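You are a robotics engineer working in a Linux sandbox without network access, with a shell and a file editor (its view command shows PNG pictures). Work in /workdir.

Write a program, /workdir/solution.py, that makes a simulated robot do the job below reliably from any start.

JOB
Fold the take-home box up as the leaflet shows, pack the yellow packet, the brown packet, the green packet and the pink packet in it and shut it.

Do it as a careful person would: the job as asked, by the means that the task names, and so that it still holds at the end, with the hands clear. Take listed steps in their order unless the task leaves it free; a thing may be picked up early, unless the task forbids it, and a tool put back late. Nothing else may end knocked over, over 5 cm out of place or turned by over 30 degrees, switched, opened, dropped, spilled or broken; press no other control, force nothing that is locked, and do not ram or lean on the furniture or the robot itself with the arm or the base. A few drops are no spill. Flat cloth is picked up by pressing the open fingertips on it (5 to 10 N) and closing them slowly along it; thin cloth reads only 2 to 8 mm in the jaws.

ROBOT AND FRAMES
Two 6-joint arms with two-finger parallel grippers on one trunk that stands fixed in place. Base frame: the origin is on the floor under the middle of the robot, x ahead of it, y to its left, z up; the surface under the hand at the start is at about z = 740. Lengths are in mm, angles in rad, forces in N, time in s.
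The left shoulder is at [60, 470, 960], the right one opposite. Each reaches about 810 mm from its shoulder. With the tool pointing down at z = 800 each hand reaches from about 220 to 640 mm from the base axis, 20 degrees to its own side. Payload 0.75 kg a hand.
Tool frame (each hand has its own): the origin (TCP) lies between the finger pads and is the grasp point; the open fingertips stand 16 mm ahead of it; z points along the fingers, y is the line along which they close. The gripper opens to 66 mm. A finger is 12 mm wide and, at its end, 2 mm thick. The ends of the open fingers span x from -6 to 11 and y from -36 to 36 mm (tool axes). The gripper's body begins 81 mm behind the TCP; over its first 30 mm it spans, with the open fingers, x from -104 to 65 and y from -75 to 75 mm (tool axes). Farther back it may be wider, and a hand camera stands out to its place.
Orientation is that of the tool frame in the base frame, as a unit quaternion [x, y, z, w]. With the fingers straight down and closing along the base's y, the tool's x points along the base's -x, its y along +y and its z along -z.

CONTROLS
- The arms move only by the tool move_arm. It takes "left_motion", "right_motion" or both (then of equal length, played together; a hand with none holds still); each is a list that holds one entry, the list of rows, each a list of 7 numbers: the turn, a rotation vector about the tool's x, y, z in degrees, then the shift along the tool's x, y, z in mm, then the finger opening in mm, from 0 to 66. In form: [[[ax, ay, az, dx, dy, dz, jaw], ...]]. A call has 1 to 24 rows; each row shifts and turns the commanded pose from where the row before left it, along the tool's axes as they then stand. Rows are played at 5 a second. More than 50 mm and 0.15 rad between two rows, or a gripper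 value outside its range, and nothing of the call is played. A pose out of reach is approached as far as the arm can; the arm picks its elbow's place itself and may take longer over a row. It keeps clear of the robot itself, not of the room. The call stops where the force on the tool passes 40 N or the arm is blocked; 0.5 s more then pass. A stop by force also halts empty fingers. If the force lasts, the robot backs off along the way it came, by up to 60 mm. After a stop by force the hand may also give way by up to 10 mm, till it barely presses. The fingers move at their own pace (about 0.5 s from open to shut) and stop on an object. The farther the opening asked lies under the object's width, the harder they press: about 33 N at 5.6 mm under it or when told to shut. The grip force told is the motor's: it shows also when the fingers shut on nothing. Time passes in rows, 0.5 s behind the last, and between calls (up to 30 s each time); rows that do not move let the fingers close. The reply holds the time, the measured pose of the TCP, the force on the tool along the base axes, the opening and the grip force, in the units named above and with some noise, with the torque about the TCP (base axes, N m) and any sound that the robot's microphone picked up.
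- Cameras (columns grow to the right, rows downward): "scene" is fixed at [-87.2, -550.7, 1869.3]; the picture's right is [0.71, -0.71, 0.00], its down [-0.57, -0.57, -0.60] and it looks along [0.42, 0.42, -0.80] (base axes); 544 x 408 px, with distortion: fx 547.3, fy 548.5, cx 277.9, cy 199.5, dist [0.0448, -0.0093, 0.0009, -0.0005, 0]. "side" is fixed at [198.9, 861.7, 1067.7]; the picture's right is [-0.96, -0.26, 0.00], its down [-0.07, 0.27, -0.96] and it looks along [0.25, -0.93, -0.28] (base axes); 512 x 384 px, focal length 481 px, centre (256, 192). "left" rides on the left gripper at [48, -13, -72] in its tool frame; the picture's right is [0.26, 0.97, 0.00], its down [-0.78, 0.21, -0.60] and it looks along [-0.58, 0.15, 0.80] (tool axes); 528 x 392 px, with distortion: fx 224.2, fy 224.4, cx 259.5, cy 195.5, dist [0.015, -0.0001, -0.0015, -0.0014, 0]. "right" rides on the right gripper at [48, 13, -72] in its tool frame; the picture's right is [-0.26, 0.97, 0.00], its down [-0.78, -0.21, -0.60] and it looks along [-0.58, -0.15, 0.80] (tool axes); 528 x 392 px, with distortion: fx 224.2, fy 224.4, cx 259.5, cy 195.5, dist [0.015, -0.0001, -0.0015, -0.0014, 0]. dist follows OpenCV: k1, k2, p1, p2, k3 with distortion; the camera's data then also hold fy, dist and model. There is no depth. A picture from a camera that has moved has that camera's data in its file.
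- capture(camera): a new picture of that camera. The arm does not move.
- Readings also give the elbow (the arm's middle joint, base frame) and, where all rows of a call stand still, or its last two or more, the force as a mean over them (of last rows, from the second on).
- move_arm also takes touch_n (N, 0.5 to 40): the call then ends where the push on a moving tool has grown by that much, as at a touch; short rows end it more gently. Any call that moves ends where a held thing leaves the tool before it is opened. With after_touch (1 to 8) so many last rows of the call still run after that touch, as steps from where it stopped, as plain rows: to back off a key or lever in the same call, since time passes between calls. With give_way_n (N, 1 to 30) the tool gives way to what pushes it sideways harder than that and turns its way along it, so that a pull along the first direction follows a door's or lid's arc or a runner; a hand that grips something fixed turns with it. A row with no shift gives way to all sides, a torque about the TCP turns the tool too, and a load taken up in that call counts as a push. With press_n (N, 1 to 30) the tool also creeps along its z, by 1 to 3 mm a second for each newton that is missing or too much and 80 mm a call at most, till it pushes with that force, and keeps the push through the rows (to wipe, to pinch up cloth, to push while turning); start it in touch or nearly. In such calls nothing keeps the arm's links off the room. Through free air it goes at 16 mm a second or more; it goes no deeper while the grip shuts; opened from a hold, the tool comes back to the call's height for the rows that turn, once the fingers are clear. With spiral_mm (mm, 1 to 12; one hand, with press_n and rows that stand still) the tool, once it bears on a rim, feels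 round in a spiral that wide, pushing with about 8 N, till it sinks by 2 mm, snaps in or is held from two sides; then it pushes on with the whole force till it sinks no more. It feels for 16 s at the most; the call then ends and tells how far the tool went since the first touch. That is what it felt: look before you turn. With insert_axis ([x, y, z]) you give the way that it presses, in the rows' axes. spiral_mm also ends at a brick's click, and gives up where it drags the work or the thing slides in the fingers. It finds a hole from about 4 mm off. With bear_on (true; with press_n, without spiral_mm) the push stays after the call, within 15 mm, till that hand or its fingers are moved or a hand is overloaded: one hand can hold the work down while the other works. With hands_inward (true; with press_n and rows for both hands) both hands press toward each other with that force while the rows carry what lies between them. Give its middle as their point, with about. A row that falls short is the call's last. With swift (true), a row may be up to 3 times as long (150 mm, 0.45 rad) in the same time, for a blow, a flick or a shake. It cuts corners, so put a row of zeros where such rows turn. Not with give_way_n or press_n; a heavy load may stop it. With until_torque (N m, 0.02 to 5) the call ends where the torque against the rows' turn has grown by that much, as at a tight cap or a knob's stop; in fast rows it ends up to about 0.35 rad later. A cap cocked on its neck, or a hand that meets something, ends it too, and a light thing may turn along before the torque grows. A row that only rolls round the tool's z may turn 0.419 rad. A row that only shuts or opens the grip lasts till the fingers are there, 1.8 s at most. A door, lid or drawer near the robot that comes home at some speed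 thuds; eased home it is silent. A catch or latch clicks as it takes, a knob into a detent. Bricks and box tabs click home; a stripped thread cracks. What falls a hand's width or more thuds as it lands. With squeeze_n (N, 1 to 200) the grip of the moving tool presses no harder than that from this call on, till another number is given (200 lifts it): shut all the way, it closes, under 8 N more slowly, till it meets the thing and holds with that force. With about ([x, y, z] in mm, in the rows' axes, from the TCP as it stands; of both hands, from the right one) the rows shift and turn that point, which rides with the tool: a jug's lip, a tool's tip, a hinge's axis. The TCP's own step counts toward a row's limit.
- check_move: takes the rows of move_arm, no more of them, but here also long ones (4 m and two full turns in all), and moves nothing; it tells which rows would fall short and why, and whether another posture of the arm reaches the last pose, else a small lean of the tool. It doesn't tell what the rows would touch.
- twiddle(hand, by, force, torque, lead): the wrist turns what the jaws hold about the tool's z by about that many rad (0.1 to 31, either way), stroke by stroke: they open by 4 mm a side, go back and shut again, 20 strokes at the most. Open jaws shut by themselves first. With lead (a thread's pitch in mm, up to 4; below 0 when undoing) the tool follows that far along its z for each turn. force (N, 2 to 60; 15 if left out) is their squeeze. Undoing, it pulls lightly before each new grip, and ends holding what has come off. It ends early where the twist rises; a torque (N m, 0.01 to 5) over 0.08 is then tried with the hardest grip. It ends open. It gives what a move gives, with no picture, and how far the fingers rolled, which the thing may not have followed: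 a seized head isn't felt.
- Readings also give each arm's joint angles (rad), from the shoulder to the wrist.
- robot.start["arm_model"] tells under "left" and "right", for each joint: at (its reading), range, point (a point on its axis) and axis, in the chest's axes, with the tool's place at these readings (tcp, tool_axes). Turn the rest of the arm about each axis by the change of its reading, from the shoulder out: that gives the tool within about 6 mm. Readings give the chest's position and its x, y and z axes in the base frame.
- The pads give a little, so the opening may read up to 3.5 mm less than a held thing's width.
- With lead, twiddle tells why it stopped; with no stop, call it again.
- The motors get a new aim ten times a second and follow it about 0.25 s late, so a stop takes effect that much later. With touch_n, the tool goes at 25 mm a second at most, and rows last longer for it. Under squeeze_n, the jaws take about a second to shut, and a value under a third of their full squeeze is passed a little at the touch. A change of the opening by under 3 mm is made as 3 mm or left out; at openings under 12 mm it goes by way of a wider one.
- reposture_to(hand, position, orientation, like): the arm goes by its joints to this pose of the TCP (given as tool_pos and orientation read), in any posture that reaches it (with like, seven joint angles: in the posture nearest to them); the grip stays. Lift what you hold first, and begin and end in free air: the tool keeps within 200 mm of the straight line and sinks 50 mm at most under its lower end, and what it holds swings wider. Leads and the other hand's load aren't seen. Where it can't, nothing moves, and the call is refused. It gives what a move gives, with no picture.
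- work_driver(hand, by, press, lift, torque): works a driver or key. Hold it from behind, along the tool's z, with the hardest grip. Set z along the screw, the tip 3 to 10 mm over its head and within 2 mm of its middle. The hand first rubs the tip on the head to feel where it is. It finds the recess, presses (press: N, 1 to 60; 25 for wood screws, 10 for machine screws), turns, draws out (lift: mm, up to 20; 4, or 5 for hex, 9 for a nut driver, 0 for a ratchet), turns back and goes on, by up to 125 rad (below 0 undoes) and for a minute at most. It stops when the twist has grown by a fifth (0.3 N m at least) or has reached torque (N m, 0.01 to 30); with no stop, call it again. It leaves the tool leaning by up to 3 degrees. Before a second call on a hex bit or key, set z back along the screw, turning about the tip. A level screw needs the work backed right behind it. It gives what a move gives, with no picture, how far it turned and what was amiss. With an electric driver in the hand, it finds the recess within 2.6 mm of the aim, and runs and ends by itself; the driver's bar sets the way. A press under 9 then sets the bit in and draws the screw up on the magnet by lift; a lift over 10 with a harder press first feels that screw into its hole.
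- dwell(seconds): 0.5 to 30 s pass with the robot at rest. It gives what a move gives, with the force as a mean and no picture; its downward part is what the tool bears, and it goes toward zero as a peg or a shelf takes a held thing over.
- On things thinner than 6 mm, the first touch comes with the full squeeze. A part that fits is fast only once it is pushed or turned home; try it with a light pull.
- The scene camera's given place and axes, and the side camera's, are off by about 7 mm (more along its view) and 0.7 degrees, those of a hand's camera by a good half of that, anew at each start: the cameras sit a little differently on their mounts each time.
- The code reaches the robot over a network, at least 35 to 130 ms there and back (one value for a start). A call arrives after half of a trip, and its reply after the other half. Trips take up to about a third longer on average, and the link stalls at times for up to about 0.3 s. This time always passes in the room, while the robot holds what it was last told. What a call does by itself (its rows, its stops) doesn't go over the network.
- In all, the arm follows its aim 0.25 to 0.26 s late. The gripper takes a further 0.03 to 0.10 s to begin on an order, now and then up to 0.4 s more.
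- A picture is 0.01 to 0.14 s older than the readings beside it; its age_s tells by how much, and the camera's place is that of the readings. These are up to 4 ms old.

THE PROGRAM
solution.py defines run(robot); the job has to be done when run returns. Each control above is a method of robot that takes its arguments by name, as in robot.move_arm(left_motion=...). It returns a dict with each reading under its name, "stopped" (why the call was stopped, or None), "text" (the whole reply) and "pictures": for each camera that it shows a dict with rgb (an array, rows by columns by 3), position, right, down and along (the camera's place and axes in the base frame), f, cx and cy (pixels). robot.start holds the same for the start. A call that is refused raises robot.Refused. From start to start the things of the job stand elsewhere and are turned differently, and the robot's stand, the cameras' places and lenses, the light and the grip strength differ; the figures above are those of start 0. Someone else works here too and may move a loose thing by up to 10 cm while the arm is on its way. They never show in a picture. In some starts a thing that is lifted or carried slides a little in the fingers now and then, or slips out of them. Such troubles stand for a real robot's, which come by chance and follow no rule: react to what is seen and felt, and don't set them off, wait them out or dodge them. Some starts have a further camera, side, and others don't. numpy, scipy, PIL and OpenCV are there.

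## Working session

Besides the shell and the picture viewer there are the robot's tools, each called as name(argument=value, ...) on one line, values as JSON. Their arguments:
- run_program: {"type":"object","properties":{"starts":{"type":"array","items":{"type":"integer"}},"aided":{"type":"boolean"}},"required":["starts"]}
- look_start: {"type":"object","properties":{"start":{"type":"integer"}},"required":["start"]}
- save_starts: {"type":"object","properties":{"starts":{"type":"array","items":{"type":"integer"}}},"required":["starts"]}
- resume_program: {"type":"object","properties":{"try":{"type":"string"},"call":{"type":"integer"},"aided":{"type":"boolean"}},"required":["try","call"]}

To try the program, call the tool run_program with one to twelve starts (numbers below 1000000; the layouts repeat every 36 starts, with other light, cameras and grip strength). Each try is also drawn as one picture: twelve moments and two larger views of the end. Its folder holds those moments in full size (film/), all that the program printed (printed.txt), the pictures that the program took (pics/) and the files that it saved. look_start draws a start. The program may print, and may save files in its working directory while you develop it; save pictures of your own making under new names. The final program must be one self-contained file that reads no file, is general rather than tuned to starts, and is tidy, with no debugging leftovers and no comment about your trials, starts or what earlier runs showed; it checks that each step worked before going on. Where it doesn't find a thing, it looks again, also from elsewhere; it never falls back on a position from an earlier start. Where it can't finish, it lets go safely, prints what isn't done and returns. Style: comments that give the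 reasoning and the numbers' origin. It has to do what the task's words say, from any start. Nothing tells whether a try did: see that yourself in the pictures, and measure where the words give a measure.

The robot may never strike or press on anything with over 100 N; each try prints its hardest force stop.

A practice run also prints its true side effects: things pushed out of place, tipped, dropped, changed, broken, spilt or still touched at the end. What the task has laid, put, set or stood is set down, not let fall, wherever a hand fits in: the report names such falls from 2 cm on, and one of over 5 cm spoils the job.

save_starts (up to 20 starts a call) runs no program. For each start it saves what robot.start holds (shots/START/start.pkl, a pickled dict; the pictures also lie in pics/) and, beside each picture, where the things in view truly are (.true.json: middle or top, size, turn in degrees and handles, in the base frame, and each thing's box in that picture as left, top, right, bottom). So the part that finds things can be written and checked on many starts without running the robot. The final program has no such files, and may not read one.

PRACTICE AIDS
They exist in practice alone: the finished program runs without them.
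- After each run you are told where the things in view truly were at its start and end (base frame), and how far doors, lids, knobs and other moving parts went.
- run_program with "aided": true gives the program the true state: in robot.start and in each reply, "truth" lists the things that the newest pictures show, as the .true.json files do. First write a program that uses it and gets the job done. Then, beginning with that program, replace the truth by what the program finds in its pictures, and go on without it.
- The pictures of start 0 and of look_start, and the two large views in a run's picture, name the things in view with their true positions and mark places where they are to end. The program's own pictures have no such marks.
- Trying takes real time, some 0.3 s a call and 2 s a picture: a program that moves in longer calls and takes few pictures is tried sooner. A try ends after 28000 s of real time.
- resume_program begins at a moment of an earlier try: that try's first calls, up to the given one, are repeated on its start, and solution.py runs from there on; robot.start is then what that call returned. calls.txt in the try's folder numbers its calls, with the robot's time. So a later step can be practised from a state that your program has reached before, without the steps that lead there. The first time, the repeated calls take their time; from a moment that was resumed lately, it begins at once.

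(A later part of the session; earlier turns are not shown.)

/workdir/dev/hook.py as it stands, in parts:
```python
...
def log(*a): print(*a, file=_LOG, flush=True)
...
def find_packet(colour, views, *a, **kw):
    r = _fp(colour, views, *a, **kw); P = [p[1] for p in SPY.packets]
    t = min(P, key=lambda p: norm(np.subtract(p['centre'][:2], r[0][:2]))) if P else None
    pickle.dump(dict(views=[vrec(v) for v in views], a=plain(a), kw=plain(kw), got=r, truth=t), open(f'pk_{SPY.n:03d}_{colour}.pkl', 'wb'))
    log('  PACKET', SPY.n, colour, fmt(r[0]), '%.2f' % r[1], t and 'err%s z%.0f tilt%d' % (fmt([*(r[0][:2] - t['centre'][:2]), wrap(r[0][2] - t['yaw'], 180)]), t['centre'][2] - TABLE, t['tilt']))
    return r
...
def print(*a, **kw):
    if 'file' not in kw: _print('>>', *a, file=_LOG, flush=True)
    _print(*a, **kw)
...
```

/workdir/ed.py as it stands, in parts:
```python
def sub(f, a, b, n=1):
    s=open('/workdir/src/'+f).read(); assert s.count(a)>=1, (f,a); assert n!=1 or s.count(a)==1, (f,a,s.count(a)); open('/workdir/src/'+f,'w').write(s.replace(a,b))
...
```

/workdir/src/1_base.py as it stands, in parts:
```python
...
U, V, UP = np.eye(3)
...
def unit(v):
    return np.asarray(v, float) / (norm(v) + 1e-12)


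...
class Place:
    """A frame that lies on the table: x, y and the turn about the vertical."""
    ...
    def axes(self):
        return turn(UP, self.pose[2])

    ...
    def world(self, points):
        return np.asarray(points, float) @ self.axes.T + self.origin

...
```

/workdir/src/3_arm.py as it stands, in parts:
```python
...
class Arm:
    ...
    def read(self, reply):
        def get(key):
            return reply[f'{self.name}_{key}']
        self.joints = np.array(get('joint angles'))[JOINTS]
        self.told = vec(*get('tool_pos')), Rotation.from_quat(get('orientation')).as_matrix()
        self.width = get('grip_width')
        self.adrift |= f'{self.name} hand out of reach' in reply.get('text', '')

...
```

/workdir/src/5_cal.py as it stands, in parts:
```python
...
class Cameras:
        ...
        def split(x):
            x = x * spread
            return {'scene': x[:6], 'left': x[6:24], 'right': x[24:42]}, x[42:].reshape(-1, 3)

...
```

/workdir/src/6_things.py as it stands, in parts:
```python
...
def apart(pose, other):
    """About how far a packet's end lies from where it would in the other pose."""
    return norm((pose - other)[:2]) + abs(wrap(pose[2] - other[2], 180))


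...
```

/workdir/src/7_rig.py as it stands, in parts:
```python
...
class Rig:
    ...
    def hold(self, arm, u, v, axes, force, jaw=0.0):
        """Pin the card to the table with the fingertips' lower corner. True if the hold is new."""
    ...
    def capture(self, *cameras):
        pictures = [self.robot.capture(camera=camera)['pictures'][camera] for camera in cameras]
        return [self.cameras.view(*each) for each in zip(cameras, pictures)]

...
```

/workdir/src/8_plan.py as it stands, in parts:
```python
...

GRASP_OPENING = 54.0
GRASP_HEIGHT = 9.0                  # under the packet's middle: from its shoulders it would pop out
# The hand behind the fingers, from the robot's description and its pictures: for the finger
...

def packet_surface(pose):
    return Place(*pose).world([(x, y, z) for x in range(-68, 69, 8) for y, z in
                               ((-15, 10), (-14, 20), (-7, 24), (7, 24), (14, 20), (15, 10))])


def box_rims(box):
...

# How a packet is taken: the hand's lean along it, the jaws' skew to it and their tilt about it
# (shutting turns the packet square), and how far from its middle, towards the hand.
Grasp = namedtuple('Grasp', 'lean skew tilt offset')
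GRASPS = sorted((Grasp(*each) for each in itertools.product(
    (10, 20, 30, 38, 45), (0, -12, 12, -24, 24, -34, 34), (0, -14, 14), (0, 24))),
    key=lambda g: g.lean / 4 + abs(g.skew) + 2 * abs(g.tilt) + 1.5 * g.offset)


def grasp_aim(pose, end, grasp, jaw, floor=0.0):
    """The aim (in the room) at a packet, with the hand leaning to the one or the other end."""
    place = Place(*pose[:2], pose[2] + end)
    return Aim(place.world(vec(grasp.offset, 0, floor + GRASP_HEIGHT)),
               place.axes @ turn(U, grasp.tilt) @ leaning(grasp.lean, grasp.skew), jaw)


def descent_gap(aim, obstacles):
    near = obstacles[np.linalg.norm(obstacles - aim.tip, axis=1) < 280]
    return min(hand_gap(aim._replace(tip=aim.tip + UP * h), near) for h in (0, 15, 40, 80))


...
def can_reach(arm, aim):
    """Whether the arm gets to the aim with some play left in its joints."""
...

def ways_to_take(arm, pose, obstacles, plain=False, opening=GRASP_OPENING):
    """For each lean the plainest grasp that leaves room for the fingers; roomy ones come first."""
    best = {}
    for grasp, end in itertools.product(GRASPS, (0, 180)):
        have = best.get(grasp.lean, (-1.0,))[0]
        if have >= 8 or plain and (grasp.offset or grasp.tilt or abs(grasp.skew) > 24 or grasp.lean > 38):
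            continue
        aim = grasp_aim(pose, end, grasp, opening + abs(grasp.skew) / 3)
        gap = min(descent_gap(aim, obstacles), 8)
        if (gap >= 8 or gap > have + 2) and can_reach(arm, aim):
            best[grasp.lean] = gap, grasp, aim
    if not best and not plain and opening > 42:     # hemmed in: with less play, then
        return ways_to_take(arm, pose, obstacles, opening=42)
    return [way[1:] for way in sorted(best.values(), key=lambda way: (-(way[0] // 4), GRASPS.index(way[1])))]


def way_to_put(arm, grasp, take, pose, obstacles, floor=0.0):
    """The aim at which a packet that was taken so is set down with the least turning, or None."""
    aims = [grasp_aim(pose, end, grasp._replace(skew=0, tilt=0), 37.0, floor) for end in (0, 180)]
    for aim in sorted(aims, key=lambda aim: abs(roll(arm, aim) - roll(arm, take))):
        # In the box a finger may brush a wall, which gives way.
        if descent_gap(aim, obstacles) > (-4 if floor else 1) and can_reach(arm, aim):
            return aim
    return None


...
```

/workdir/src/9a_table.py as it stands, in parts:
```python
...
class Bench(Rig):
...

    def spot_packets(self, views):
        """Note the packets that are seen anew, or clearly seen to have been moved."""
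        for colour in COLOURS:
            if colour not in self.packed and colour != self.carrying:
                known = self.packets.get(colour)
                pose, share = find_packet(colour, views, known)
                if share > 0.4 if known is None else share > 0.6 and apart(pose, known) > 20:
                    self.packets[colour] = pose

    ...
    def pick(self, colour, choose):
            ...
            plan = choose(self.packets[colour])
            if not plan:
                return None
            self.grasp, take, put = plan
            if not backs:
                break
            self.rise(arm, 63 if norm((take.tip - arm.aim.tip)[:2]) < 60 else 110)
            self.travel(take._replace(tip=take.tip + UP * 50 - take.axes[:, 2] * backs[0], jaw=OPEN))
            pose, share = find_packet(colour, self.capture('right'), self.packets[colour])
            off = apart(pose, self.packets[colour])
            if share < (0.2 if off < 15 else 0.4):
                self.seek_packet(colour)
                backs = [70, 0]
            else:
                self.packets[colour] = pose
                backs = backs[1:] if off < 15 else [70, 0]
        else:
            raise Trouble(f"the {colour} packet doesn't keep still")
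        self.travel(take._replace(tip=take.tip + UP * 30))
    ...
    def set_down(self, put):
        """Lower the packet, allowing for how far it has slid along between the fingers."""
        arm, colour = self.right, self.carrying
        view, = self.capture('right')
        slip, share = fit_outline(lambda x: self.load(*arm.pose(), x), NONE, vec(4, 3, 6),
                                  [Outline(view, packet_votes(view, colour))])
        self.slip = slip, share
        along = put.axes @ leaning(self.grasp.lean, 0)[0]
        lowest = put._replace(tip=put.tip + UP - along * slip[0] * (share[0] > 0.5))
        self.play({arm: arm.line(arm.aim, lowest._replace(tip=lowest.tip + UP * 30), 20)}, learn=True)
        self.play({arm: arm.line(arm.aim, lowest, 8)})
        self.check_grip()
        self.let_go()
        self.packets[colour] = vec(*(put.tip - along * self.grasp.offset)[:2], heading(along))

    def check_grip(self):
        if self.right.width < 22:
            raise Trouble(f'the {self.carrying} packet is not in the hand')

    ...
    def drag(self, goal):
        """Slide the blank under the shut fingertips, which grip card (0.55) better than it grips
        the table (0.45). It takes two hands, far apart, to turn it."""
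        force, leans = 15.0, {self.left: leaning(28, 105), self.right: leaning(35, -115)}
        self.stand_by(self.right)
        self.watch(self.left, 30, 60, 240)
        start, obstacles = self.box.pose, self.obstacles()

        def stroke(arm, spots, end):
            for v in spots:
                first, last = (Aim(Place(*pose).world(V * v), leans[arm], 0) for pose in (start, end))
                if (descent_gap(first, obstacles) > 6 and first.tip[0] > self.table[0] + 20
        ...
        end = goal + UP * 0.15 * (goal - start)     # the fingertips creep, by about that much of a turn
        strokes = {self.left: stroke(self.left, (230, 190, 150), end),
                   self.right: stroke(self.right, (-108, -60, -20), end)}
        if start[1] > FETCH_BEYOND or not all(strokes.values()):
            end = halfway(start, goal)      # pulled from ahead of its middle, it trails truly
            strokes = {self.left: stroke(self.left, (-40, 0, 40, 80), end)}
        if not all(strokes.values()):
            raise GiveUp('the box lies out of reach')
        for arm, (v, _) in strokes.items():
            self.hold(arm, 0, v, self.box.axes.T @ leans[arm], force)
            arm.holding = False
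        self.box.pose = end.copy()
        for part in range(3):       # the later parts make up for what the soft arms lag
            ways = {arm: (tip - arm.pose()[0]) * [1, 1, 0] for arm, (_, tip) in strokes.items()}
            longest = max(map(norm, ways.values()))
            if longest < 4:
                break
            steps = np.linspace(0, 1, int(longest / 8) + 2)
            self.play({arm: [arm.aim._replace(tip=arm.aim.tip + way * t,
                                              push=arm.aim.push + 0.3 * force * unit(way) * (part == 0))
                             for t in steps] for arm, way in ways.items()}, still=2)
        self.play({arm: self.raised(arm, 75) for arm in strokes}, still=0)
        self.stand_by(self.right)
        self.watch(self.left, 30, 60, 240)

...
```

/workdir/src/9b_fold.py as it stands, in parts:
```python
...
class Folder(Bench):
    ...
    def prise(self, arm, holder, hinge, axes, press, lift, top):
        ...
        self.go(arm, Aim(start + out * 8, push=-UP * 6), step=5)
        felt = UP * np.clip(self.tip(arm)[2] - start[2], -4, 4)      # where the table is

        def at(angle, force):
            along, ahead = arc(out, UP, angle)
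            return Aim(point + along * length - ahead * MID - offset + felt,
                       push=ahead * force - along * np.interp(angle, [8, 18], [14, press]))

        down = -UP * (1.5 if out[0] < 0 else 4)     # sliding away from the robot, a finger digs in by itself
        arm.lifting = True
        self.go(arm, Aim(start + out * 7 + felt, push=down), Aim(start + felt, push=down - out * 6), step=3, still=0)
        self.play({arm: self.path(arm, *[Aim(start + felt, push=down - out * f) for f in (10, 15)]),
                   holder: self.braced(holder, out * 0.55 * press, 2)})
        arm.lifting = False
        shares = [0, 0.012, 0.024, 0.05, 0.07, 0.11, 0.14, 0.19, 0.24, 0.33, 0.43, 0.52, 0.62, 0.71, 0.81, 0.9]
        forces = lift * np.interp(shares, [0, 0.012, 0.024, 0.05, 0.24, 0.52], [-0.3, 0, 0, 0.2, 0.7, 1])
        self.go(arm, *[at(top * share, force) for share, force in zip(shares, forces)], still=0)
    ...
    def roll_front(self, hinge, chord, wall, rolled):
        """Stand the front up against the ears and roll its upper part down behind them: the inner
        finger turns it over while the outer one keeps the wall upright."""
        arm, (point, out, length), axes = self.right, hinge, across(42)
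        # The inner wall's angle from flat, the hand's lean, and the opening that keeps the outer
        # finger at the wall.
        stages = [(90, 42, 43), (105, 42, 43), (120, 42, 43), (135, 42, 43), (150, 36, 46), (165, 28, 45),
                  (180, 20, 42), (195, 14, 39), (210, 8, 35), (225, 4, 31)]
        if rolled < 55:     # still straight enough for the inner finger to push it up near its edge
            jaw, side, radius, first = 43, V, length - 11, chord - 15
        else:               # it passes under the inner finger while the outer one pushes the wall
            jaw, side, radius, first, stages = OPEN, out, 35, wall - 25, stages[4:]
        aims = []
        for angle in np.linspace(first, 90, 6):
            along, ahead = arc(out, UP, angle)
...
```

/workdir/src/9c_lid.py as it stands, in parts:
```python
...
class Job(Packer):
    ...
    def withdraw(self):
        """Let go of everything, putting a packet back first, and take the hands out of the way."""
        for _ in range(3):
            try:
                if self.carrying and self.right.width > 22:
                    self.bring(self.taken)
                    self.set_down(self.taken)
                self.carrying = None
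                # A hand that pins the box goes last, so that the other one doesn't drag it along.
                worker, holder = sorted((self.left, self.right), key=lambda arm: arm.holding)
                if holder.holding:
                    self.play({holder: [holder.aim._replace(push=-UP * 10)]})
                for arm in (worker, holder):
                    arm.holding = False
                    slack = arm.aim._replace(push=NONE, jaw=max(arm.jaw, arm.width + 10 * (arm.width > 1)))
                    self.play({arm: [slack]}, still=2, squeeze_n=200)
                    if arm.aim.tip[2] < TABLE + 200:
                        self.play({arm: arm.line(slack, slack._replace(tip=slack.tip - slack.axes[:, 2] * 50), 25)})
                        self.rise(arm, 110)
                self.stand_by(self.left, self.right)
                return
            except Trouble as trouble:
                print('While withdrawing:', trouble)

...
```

```bash
cd /workdir && python3 - <<'E'
import glob,re
for d in sorted(glob.glob('runs/06[3478]_start*')):
    st={}; out=[]
    for l in open(d+'/log.txt'):
        for k,v in re.findall(r'\b(fw|wt|iw)=(-?\d+)(?:\((-?\d+)\))?', l) and [(a, c or b) for a,b,c in re.findall(r'\b(fw|wt|iw)=(-?\d+)(?:\((-?\d+)\))?', l)] : 
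            if 'LOOK' not in l: st[k]=v
        if 'roll_front' in l:
            m=re.search(r'R\[\S+ (\S+) (\S+)\]d\[\S+ (\S+) (\S+)\]',l)
            out.append(f"{st.get('fw')}/{st.get('wt')}/{st.get('iw')}"+(f"(d{m[3]},{m[4]})" if len(out)%6>1 else ''))
    print(d[5:], ' '.join(out[1:12]))
E
```

```text
063_start0 30/25/4 68/39/9(d1,0) 79/50/13(d-1,-3) 78/89/15(d-4,-4) 87/91/38(d0,1)
063_start1 
063_start10 
063_start2 
063_start4 
063_start5 
063_start6 39/20/4 75/26/6(d-2,-2) 91/36/10(d-2,-4) 88/91/14(d-7,-8) 88/98/40(d-2,-3)
063_start8 35/18/7 72/26/11(d0,3) 85/35/15(d-0,2) 84/81/19(d-3,-4) 88/98/27(d0,3)
064_start1 
064_start10 35/19/5 75/29/8(d2,1) 88/39/12(d1,-2) 88/86/16(d-4,-6) 88/98/34(d-0,-0)
064_start11 32/23/4 71/36/8(d1,-2) 82/49/13(d0,-4) 85/90/15(d-2,-7) 88/97/42(d-0,-5)
064_start12 32/24/5 72/36/8(d-2,-5) 83/50/14(d-2,-7) 84/91/22(d-8,-8) 88/98/50(d-5,-6)
064_start13 35/19/6 74/29/9(d1,0) 83/43/15(d1,-1) 83/85/17(d-3,-4) 88/97/31(d0,1)
064_start14 
064_start15 
064_start2 
064_start4 43/13/4 81/17/6(d0,-0) 91/32/14(d-1,-2) 88/87/14(d-5,-5) 88/98/36(d-0,-0)
064_start5 32/24/10 72/36/5(d2,1) 85/47/9(d0,-2) 87/90/11(d-4,-4) 88/98/34(d1,0)
067_start11 27/32/11 62/52/6(d-0,-1) 78/56/7(d-0,-0) 75/93/15(d-6,-4) 86/82/60(d-2,-3)
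067_start16 31/26/3 70/40/8(d2,0) 81/52/12(d0,-3) 81/93/14(d-4,-5) 88/94/49(d-1,-4)
067_start17 34/23/3 74/34/6(d1,-5) 88/44/10(d-1,-6) 88/97/14(d-8,-10) 88/98/48(d-4,-7)
067_start18 34/21/5 70/32/8(d-1,0) 81/46/14(d-2,-2) 88/83/15(d-5,-2) 88/98/30(d-1,3)
067_start19 31/25/4 69/39/8(d1,0) 79/52/13(d-1,-2) 78/93/14(d-5,-4) 86/84/55(d-1,-2)
067_start2 32/26/10 68/41/5(d1,3) 77/54/9(d-1,-0) 77/92/11(d-5,-2) 87/90/41(d-1,1)
067_start3 35/21/3 74/32/7(d1,2) 84/46/12(d2,-0) 85/89/14(d-2,-4) 88/97/36(d-1,0)
067_start9 37/18/7 74/27/10(d2,2) 86/37/16(d2,-0) 87/80/18(d-2,-4) 88/98/28(d1,2)
068_start1 32/23/3 71/35/7(d1,1) 83/46/11(d-1,-2) 90/79/13(d-2,-3) 88/98/28(d1,2)
068_start14 30/25/4 68/40/8(d2,1) 80/52/12(d-0,-3) 83/88/14(d-1,-4) 88/98/30(d1,1)
068_start15 29/28/3 64/44/8(d-2,-3) 75/58/12(d-3,-4) 74/93/16(d-8,-4) 86/75/68(d-2,-2)
068_start17 42/14/4 82/19/6(d3,1) 91/33/13(d1,-2) 87/90/14(d-4,-7) 88/98/34(d-0,-0)
068_start20 30/26/4 66/41/8(d-2,-2) 76/58/13(d-2,-5) 77/87/25(d-7,-5) 88/84/70(d-6,-8)
068_start21 30/24/6 69/37/10(d-1,-2) 80/50/14(d-1,-4) 80/92/18(d-6,-7) 88/96/50(d-4,-7)
068_start22 30/29/10 65/46/5(d-1,0) 77/55/9(d-2,1) 82/71/10(d-1,12) 91/79/11(d5,20) 49/46/1 49/46/1 69/50/1(d2,3) 81/56/2(d-0,1) 91/67/4(d5,12) 91/82/6(d6,21)
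068_start7 35/18/7 74/28/10(d1,2) 86/39/16(d1,-1) 87/86/19(d-4,-6) 88/98/32(d1,1)
```

```bash
cd /workdir && python3 - <<'E'
import glob,re
for d in sorted(glob.glob('runs/06[478]_start*')):
    step=None; out={}
    L=open(d+'/log.txt').read().split('\n')
    k=0
    for l in L:
        if l.startswith('STEP'): step=re.sub(r'STEP call \d+ t\d+ ','',l).split(' |')[0]; k=0
        if ' prise:' in l:
            k+=1
            h='R' if 'front' in step else 'L'
            m=re.search(h+r'\[\S+ \S+ (\S+)\]d\[(\S+) (\S+) (\S+)\]F\[(\S+) (\S+) (\S+)\]',l)
            if m and k in (3,4,5): out.setdefault(step,[]).append(('|' if k==3 else '')+f"{int(m[7])}")
    if out: print(d[5:].ljust(12), '  '.join(s.replace('fold the ','').replace(' up','')+' '+' '.join(v) for s,v in out.items()))
E
```

```text
064_start1   near side |3 7 6
064_start10  near side |5 8 8  far side |11 9 10  front wall |15 14 12  far wing |10 8 10  near wing |2 6 8  flap |10 6 14
064_start11  near side |16 6 8  far side |14 8 7  front wall |10 9 9  far wing |12 9 9  near wing |18 9 |14 24 1 |14 4 14  flap |18 14 14
064_start12  near side |16 5 10  far side |13 8 10  front wall |11 19 13  far wing |12 9 1  near wing |19 21 13  flap |16 11 14
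064_start13  near side |16 7 9  far side |15 8 12  front wall |12 9 9  far wing |15 10 11  near wing |17 3 12  flap |20 7 15
064_start14  near side |19 14 10
064_start4   near side |16 17 8  far side |15 10 10  front wall |9 5 11  far wing |11 9 8  near wing |16 6 12  flap |10 7 12
064_start5   near side |22 8 12  far side |13 10 8  front wall |8 9 10  far wing |15 10 6  near wing |17 14 12  flap |18 9 14
067_start11  near side |12 3 9  far side |9 9 11  front wall |13 17 16  far wing |11 10 7  near wing |18 6 10  flap |16 6 16
067_start16  near side |12 5 7  far side |9 9 8  front wall |13 6 8  far wing |11 10 8  near wing |22 16 14  flap |19 6 12
067_start17  near side |20 6 10  far side |12 10 11  front wall |11 8 10  far wing |11 10 9  near wing |18 6 13  flap |17 10 13
067_start18  near side |12 3 5  far side |15 9 11  front wall |10 11 11  far wing |12 8 11  near wing |18 6 5  flap |13 10 8
067_start19  near side |19 5 6  far side |12 10 9  front wall |10 9 7  far wing |13 10 7  near wing |15 7 8  flap |13 4 10
067_start2   near side |17 3 6  far side |11 8 10  front wall |6 5 9 |15 6 9 |11 6 8 |13 11 13  far wing |14 9 4  near wing |13 7 9  flap |19 12 14
067_start3   near side |16 5 8  far side |13 10 12  front wall |14 16 12  far wing |10 10 8  near wing |9 4 7  flap |12 3 9
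067_start9   near side |14 4 6  far side |10 8 8  front wall |10 8 9  far wing |12 10 10  near wing |21 12 12  flap |16 3 17
068_start1   near side |4 2 3  far side |8 9 9  front wall |12 10 10  far wing |12 9 9  near wing |1 3 3  flap |20 9 14
068_start14  near side |13 6 8  far side |14 10 8  front wall |10 9 7  far wing |13 10 10  near wing |20 4 7  flap |22 16 16
068_start15  near side |14 6 12  far side |10 9 10  front wall |9 7 9  far wing |14 7 9  near wing |14 4 6  flap |21 19 13
068_start17  near side |18 3 9  far side |13 10 7  front wall |11 5 13  far wing |15 10 9  near wing |17 10 9  flap |16 9 9
068_start20  near side |17 6 8  far side |11 8 7 |12 11 8  front wall |15 5 12  far wing |11 9 6  near wing |14 9 11  flap |15 5 7
068_start21  near side |19 5 10  far side |11 9 9  front wall |16 18 10  far wing |10 10 10 |10 10 12  near wing |23 10 9  flap |17 16 9
068_start22  near side |15 6 6  far side |12 8 10  front wall |16 6 7  far wing |13 9 10  near wing |21 10 15  flap |25 5 |16 11 9
068_start7   near side |20 7 14  far side |14 9 8  front wall |15 8 10  far wing |12 10 6  near wing |17 4 8  flap |20 12 11
```

```bash
cd /workdir && cat ed.py && python3 - <<'E'
from ed import sub, between
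sub('8_plan.py', "GRASP_OPENING = 54.0\n", "")
sub('8_plan.py', """def packet_surface(pose):
    return Place(*pose).world([(x, y, z) for x in range(-68, 69, 8) for y, z in
                               ((-15, 10), (-14, 20), (-7, 24), (7, 24), (14, 20), (15, 10))])
""", """def packet_surface(pose):
    \"\"\"A packet as an obstacle: a little slimmer than it is, as a finger may nudge its flank.\"\"\"
    return Place(*pose).world([(x, y, z) for x in range(-68, 69, 8) for y, z in
                               ((-13, 10), (-11, 20), (-6, 24), (6, 24), (11, 20), (13, 10))])
""")
s=open('src/8_plan.py').read()
a=s.index("# How a packet is taken"); b=s.index("def grasp_aim")
s=s[:a]+'''# How a packet is taken: the hand's lean along it, the jaws' skew to it and their tilt about it
# (shutting turns the packet square), how far from its middle, towards the hand, and the opening.
Grasp = namedtuple('Grasp', 'lean skew tilt offset opening')


def awkwardness(grasp):
    """How many mm of room for the fingers it is worth giving up to avoid such a grasp."""
    return (grasp.lean / 4 + abs(grasp.skew) + 2 * abs(grasp.tilt) + 1.5 * grasp.offset + 54 - grasp.opening) / 8


GRASPS = sorted(itertools.starmap(Grasp, itertools.product(
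    (10, 20, 30, 38, 45), (0, -12, 12, -24, 24, -34, 34), (0, -14, 14), (0, 24), (54, 41))), key=awkwardness)


'''+s[b:]
a=s.index("def ways_to_take"); b=s.index("def way_to_put")
s=s[:a]+'''def ways_to_take(arm, pose, obstacles, plain=False):
    """For each lean the best grasp and its aim, the best of them first. 8 mm are room enough."""
    best = {}
    for grasp, end in itertools.product(GRASPS, (0, 180)):
        needed = best.get(grasp.lean, (-99,))[0] + awkwardness(grasp) + 0.01
        if needed > 8 or plain and (grasp.offset or grasp.tilt or abs(grasp.skew) > 24 or grasp.lean > 38):
            continue
        aim = grasp_aim(pose, end, grasp, grasp.opening + abs(grasp.skew) / 3)
        gap = min(descent_gap(aim, obstacles), 8)
        if gap > max(needed, 1) and can_reach(arm, aim):
            best[grasp.lean] = gap - awkwardness(grasp), grasp, aim
    return [way[1:] for way in sorted(best.values(), key=lambda way: -way[0])]


'''+s[b:]
open('src/8_plan.py','w').write(s)

sub('9a_table.py', """    def spot_packets(self, views):
        \"\"\"Note the packets that are seen anew, or clearly seen to have been moved.\"\"\"""",
"""    def spot_packets(self, views, least=20):
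        \"\"\"Note the packets that are seen anew, or clearly seen to lie at least so far off.\"\"\"""")
sub('9a_table.py', "apart(pose, known) > 20:", "apart(pose, known) > least:")
sub('9a_table.py', """            pose, share = find_packet(colour, self.capture('right'), self.packets[colour])
            off = apart(pose, self.packets[colour])
""", """            views = self.capture('right')
            pose, share = find_packet(colour, views, self.packets[colour])
            off = apart(pose, self.packets[colour])
            self.spot_packets(views, 0)     # the fingers have to pass between it and its neighbours
""")
sub('9a_table.py', "        self.slip = slip, share\n", "")
sub('9a_table.py', """    def check_grip(self):
        if self.right.width < 22:
""", """    def has_packet(self):
        return self.carrying and self.right.width > 18      # rolled on its side, it is 24 mm wide

    def check_grip(self):
        if not self.has_packet():
""")
sub('9c_lid.py', "if self.carrying and self.right.width > 22:", "if self.has_packet():")
sub('9a_table.py', "        force, leans = 15.0, {self.left:", "        leans = {self.left:")
sub('9a_table.py', """        for arm, (v, _) in strokes.items():
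            self.hold(arm, 0, v, self.box.axes.T @ leans[arm], force)
""", """        forces = {}
        for arm, (v, tip) in strokes.items():
            # Pushed away from its shoulder, a hand digs in by itself.
            outward = (tip - self.box.world(V * v)) @ unit((tip - arm.pivot[0]) * [1, 1, 0])
            forces[arm] = np.interp(outward, [0, 20], [15, 9])
            self.hold(arm, 0, v, self.box.axes.T @ leans[arm], forces[arm])
""")
sub('9a_table.py', "0.3 * force * unit(way)", "0.3 * forces[arm] * unit(way)")
sub('9b_fold.py', "down = -UP * (1.5 if out[0] < 0 else 4)     # sliding away from the robot, a finger digs in by itself",
 "down = -UP * (1.5 if out @ (V - U) > 0 else 4)      # going away from its shoulder, it digs in by itself")
sub('9b_fold.py', """        # finger at the wall.
        stages = [(90, 42, 43), (105, 42, 43), (120, 42, 43), (135, 42, 43), (150, 36, 46), (165, 28, 45),""",
"""        # finger at the wall, 10 mm under its top.
        stages = [(90, 42, 43), (105, 42, 51), (120, 44, 56), (135, 45, 51), (150, 39, 47), (165, 29, 45),""")
E
sh b.sh "MAX=8" && cat t22.py | head -30
```

```text
def sub(f, a, b, n=1):
    s=open('/workdir/src/'+f).read(); assert s.count(a)>=1, (f,a); assert n!=1 or s.count(a)==1, (f,a,s.count(a)); open('/workdir/src/'+f,'w').write(s.replace(a,b))
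def between(f, a, b, new):
    s=open('/workdir/src/'+f).read(); assert s.count(a)==1, (f,a,s.count(a)); i=s.index(a); j=s.index(b,i) if b else len(s); open('/workdir/src/'+f,'w').write(s[:i]+new+s[j:])
built
from lib import *
j=loadjob('060_start7',479); ob=j.obstacles('green'); p=j.packets['green']; print(p,j.leaflet,j.box.pose)
for arm in (j.right,j.left):
    print(arm.name,[ (g,round(descent_gap(a,ob))) for g,a in ways_to_take(arm,p,ob)])
for g in GRASPS:
  for end in (0,180):
    a=grasp_aim(p,end,g,54+abs(g.skew)/3)
    if can_reach(j.right,a) and g.tilt==0: print(g,end,round(descent_gap(a,ob)), round(descent_gap(a,box_rims(j.box))))
```

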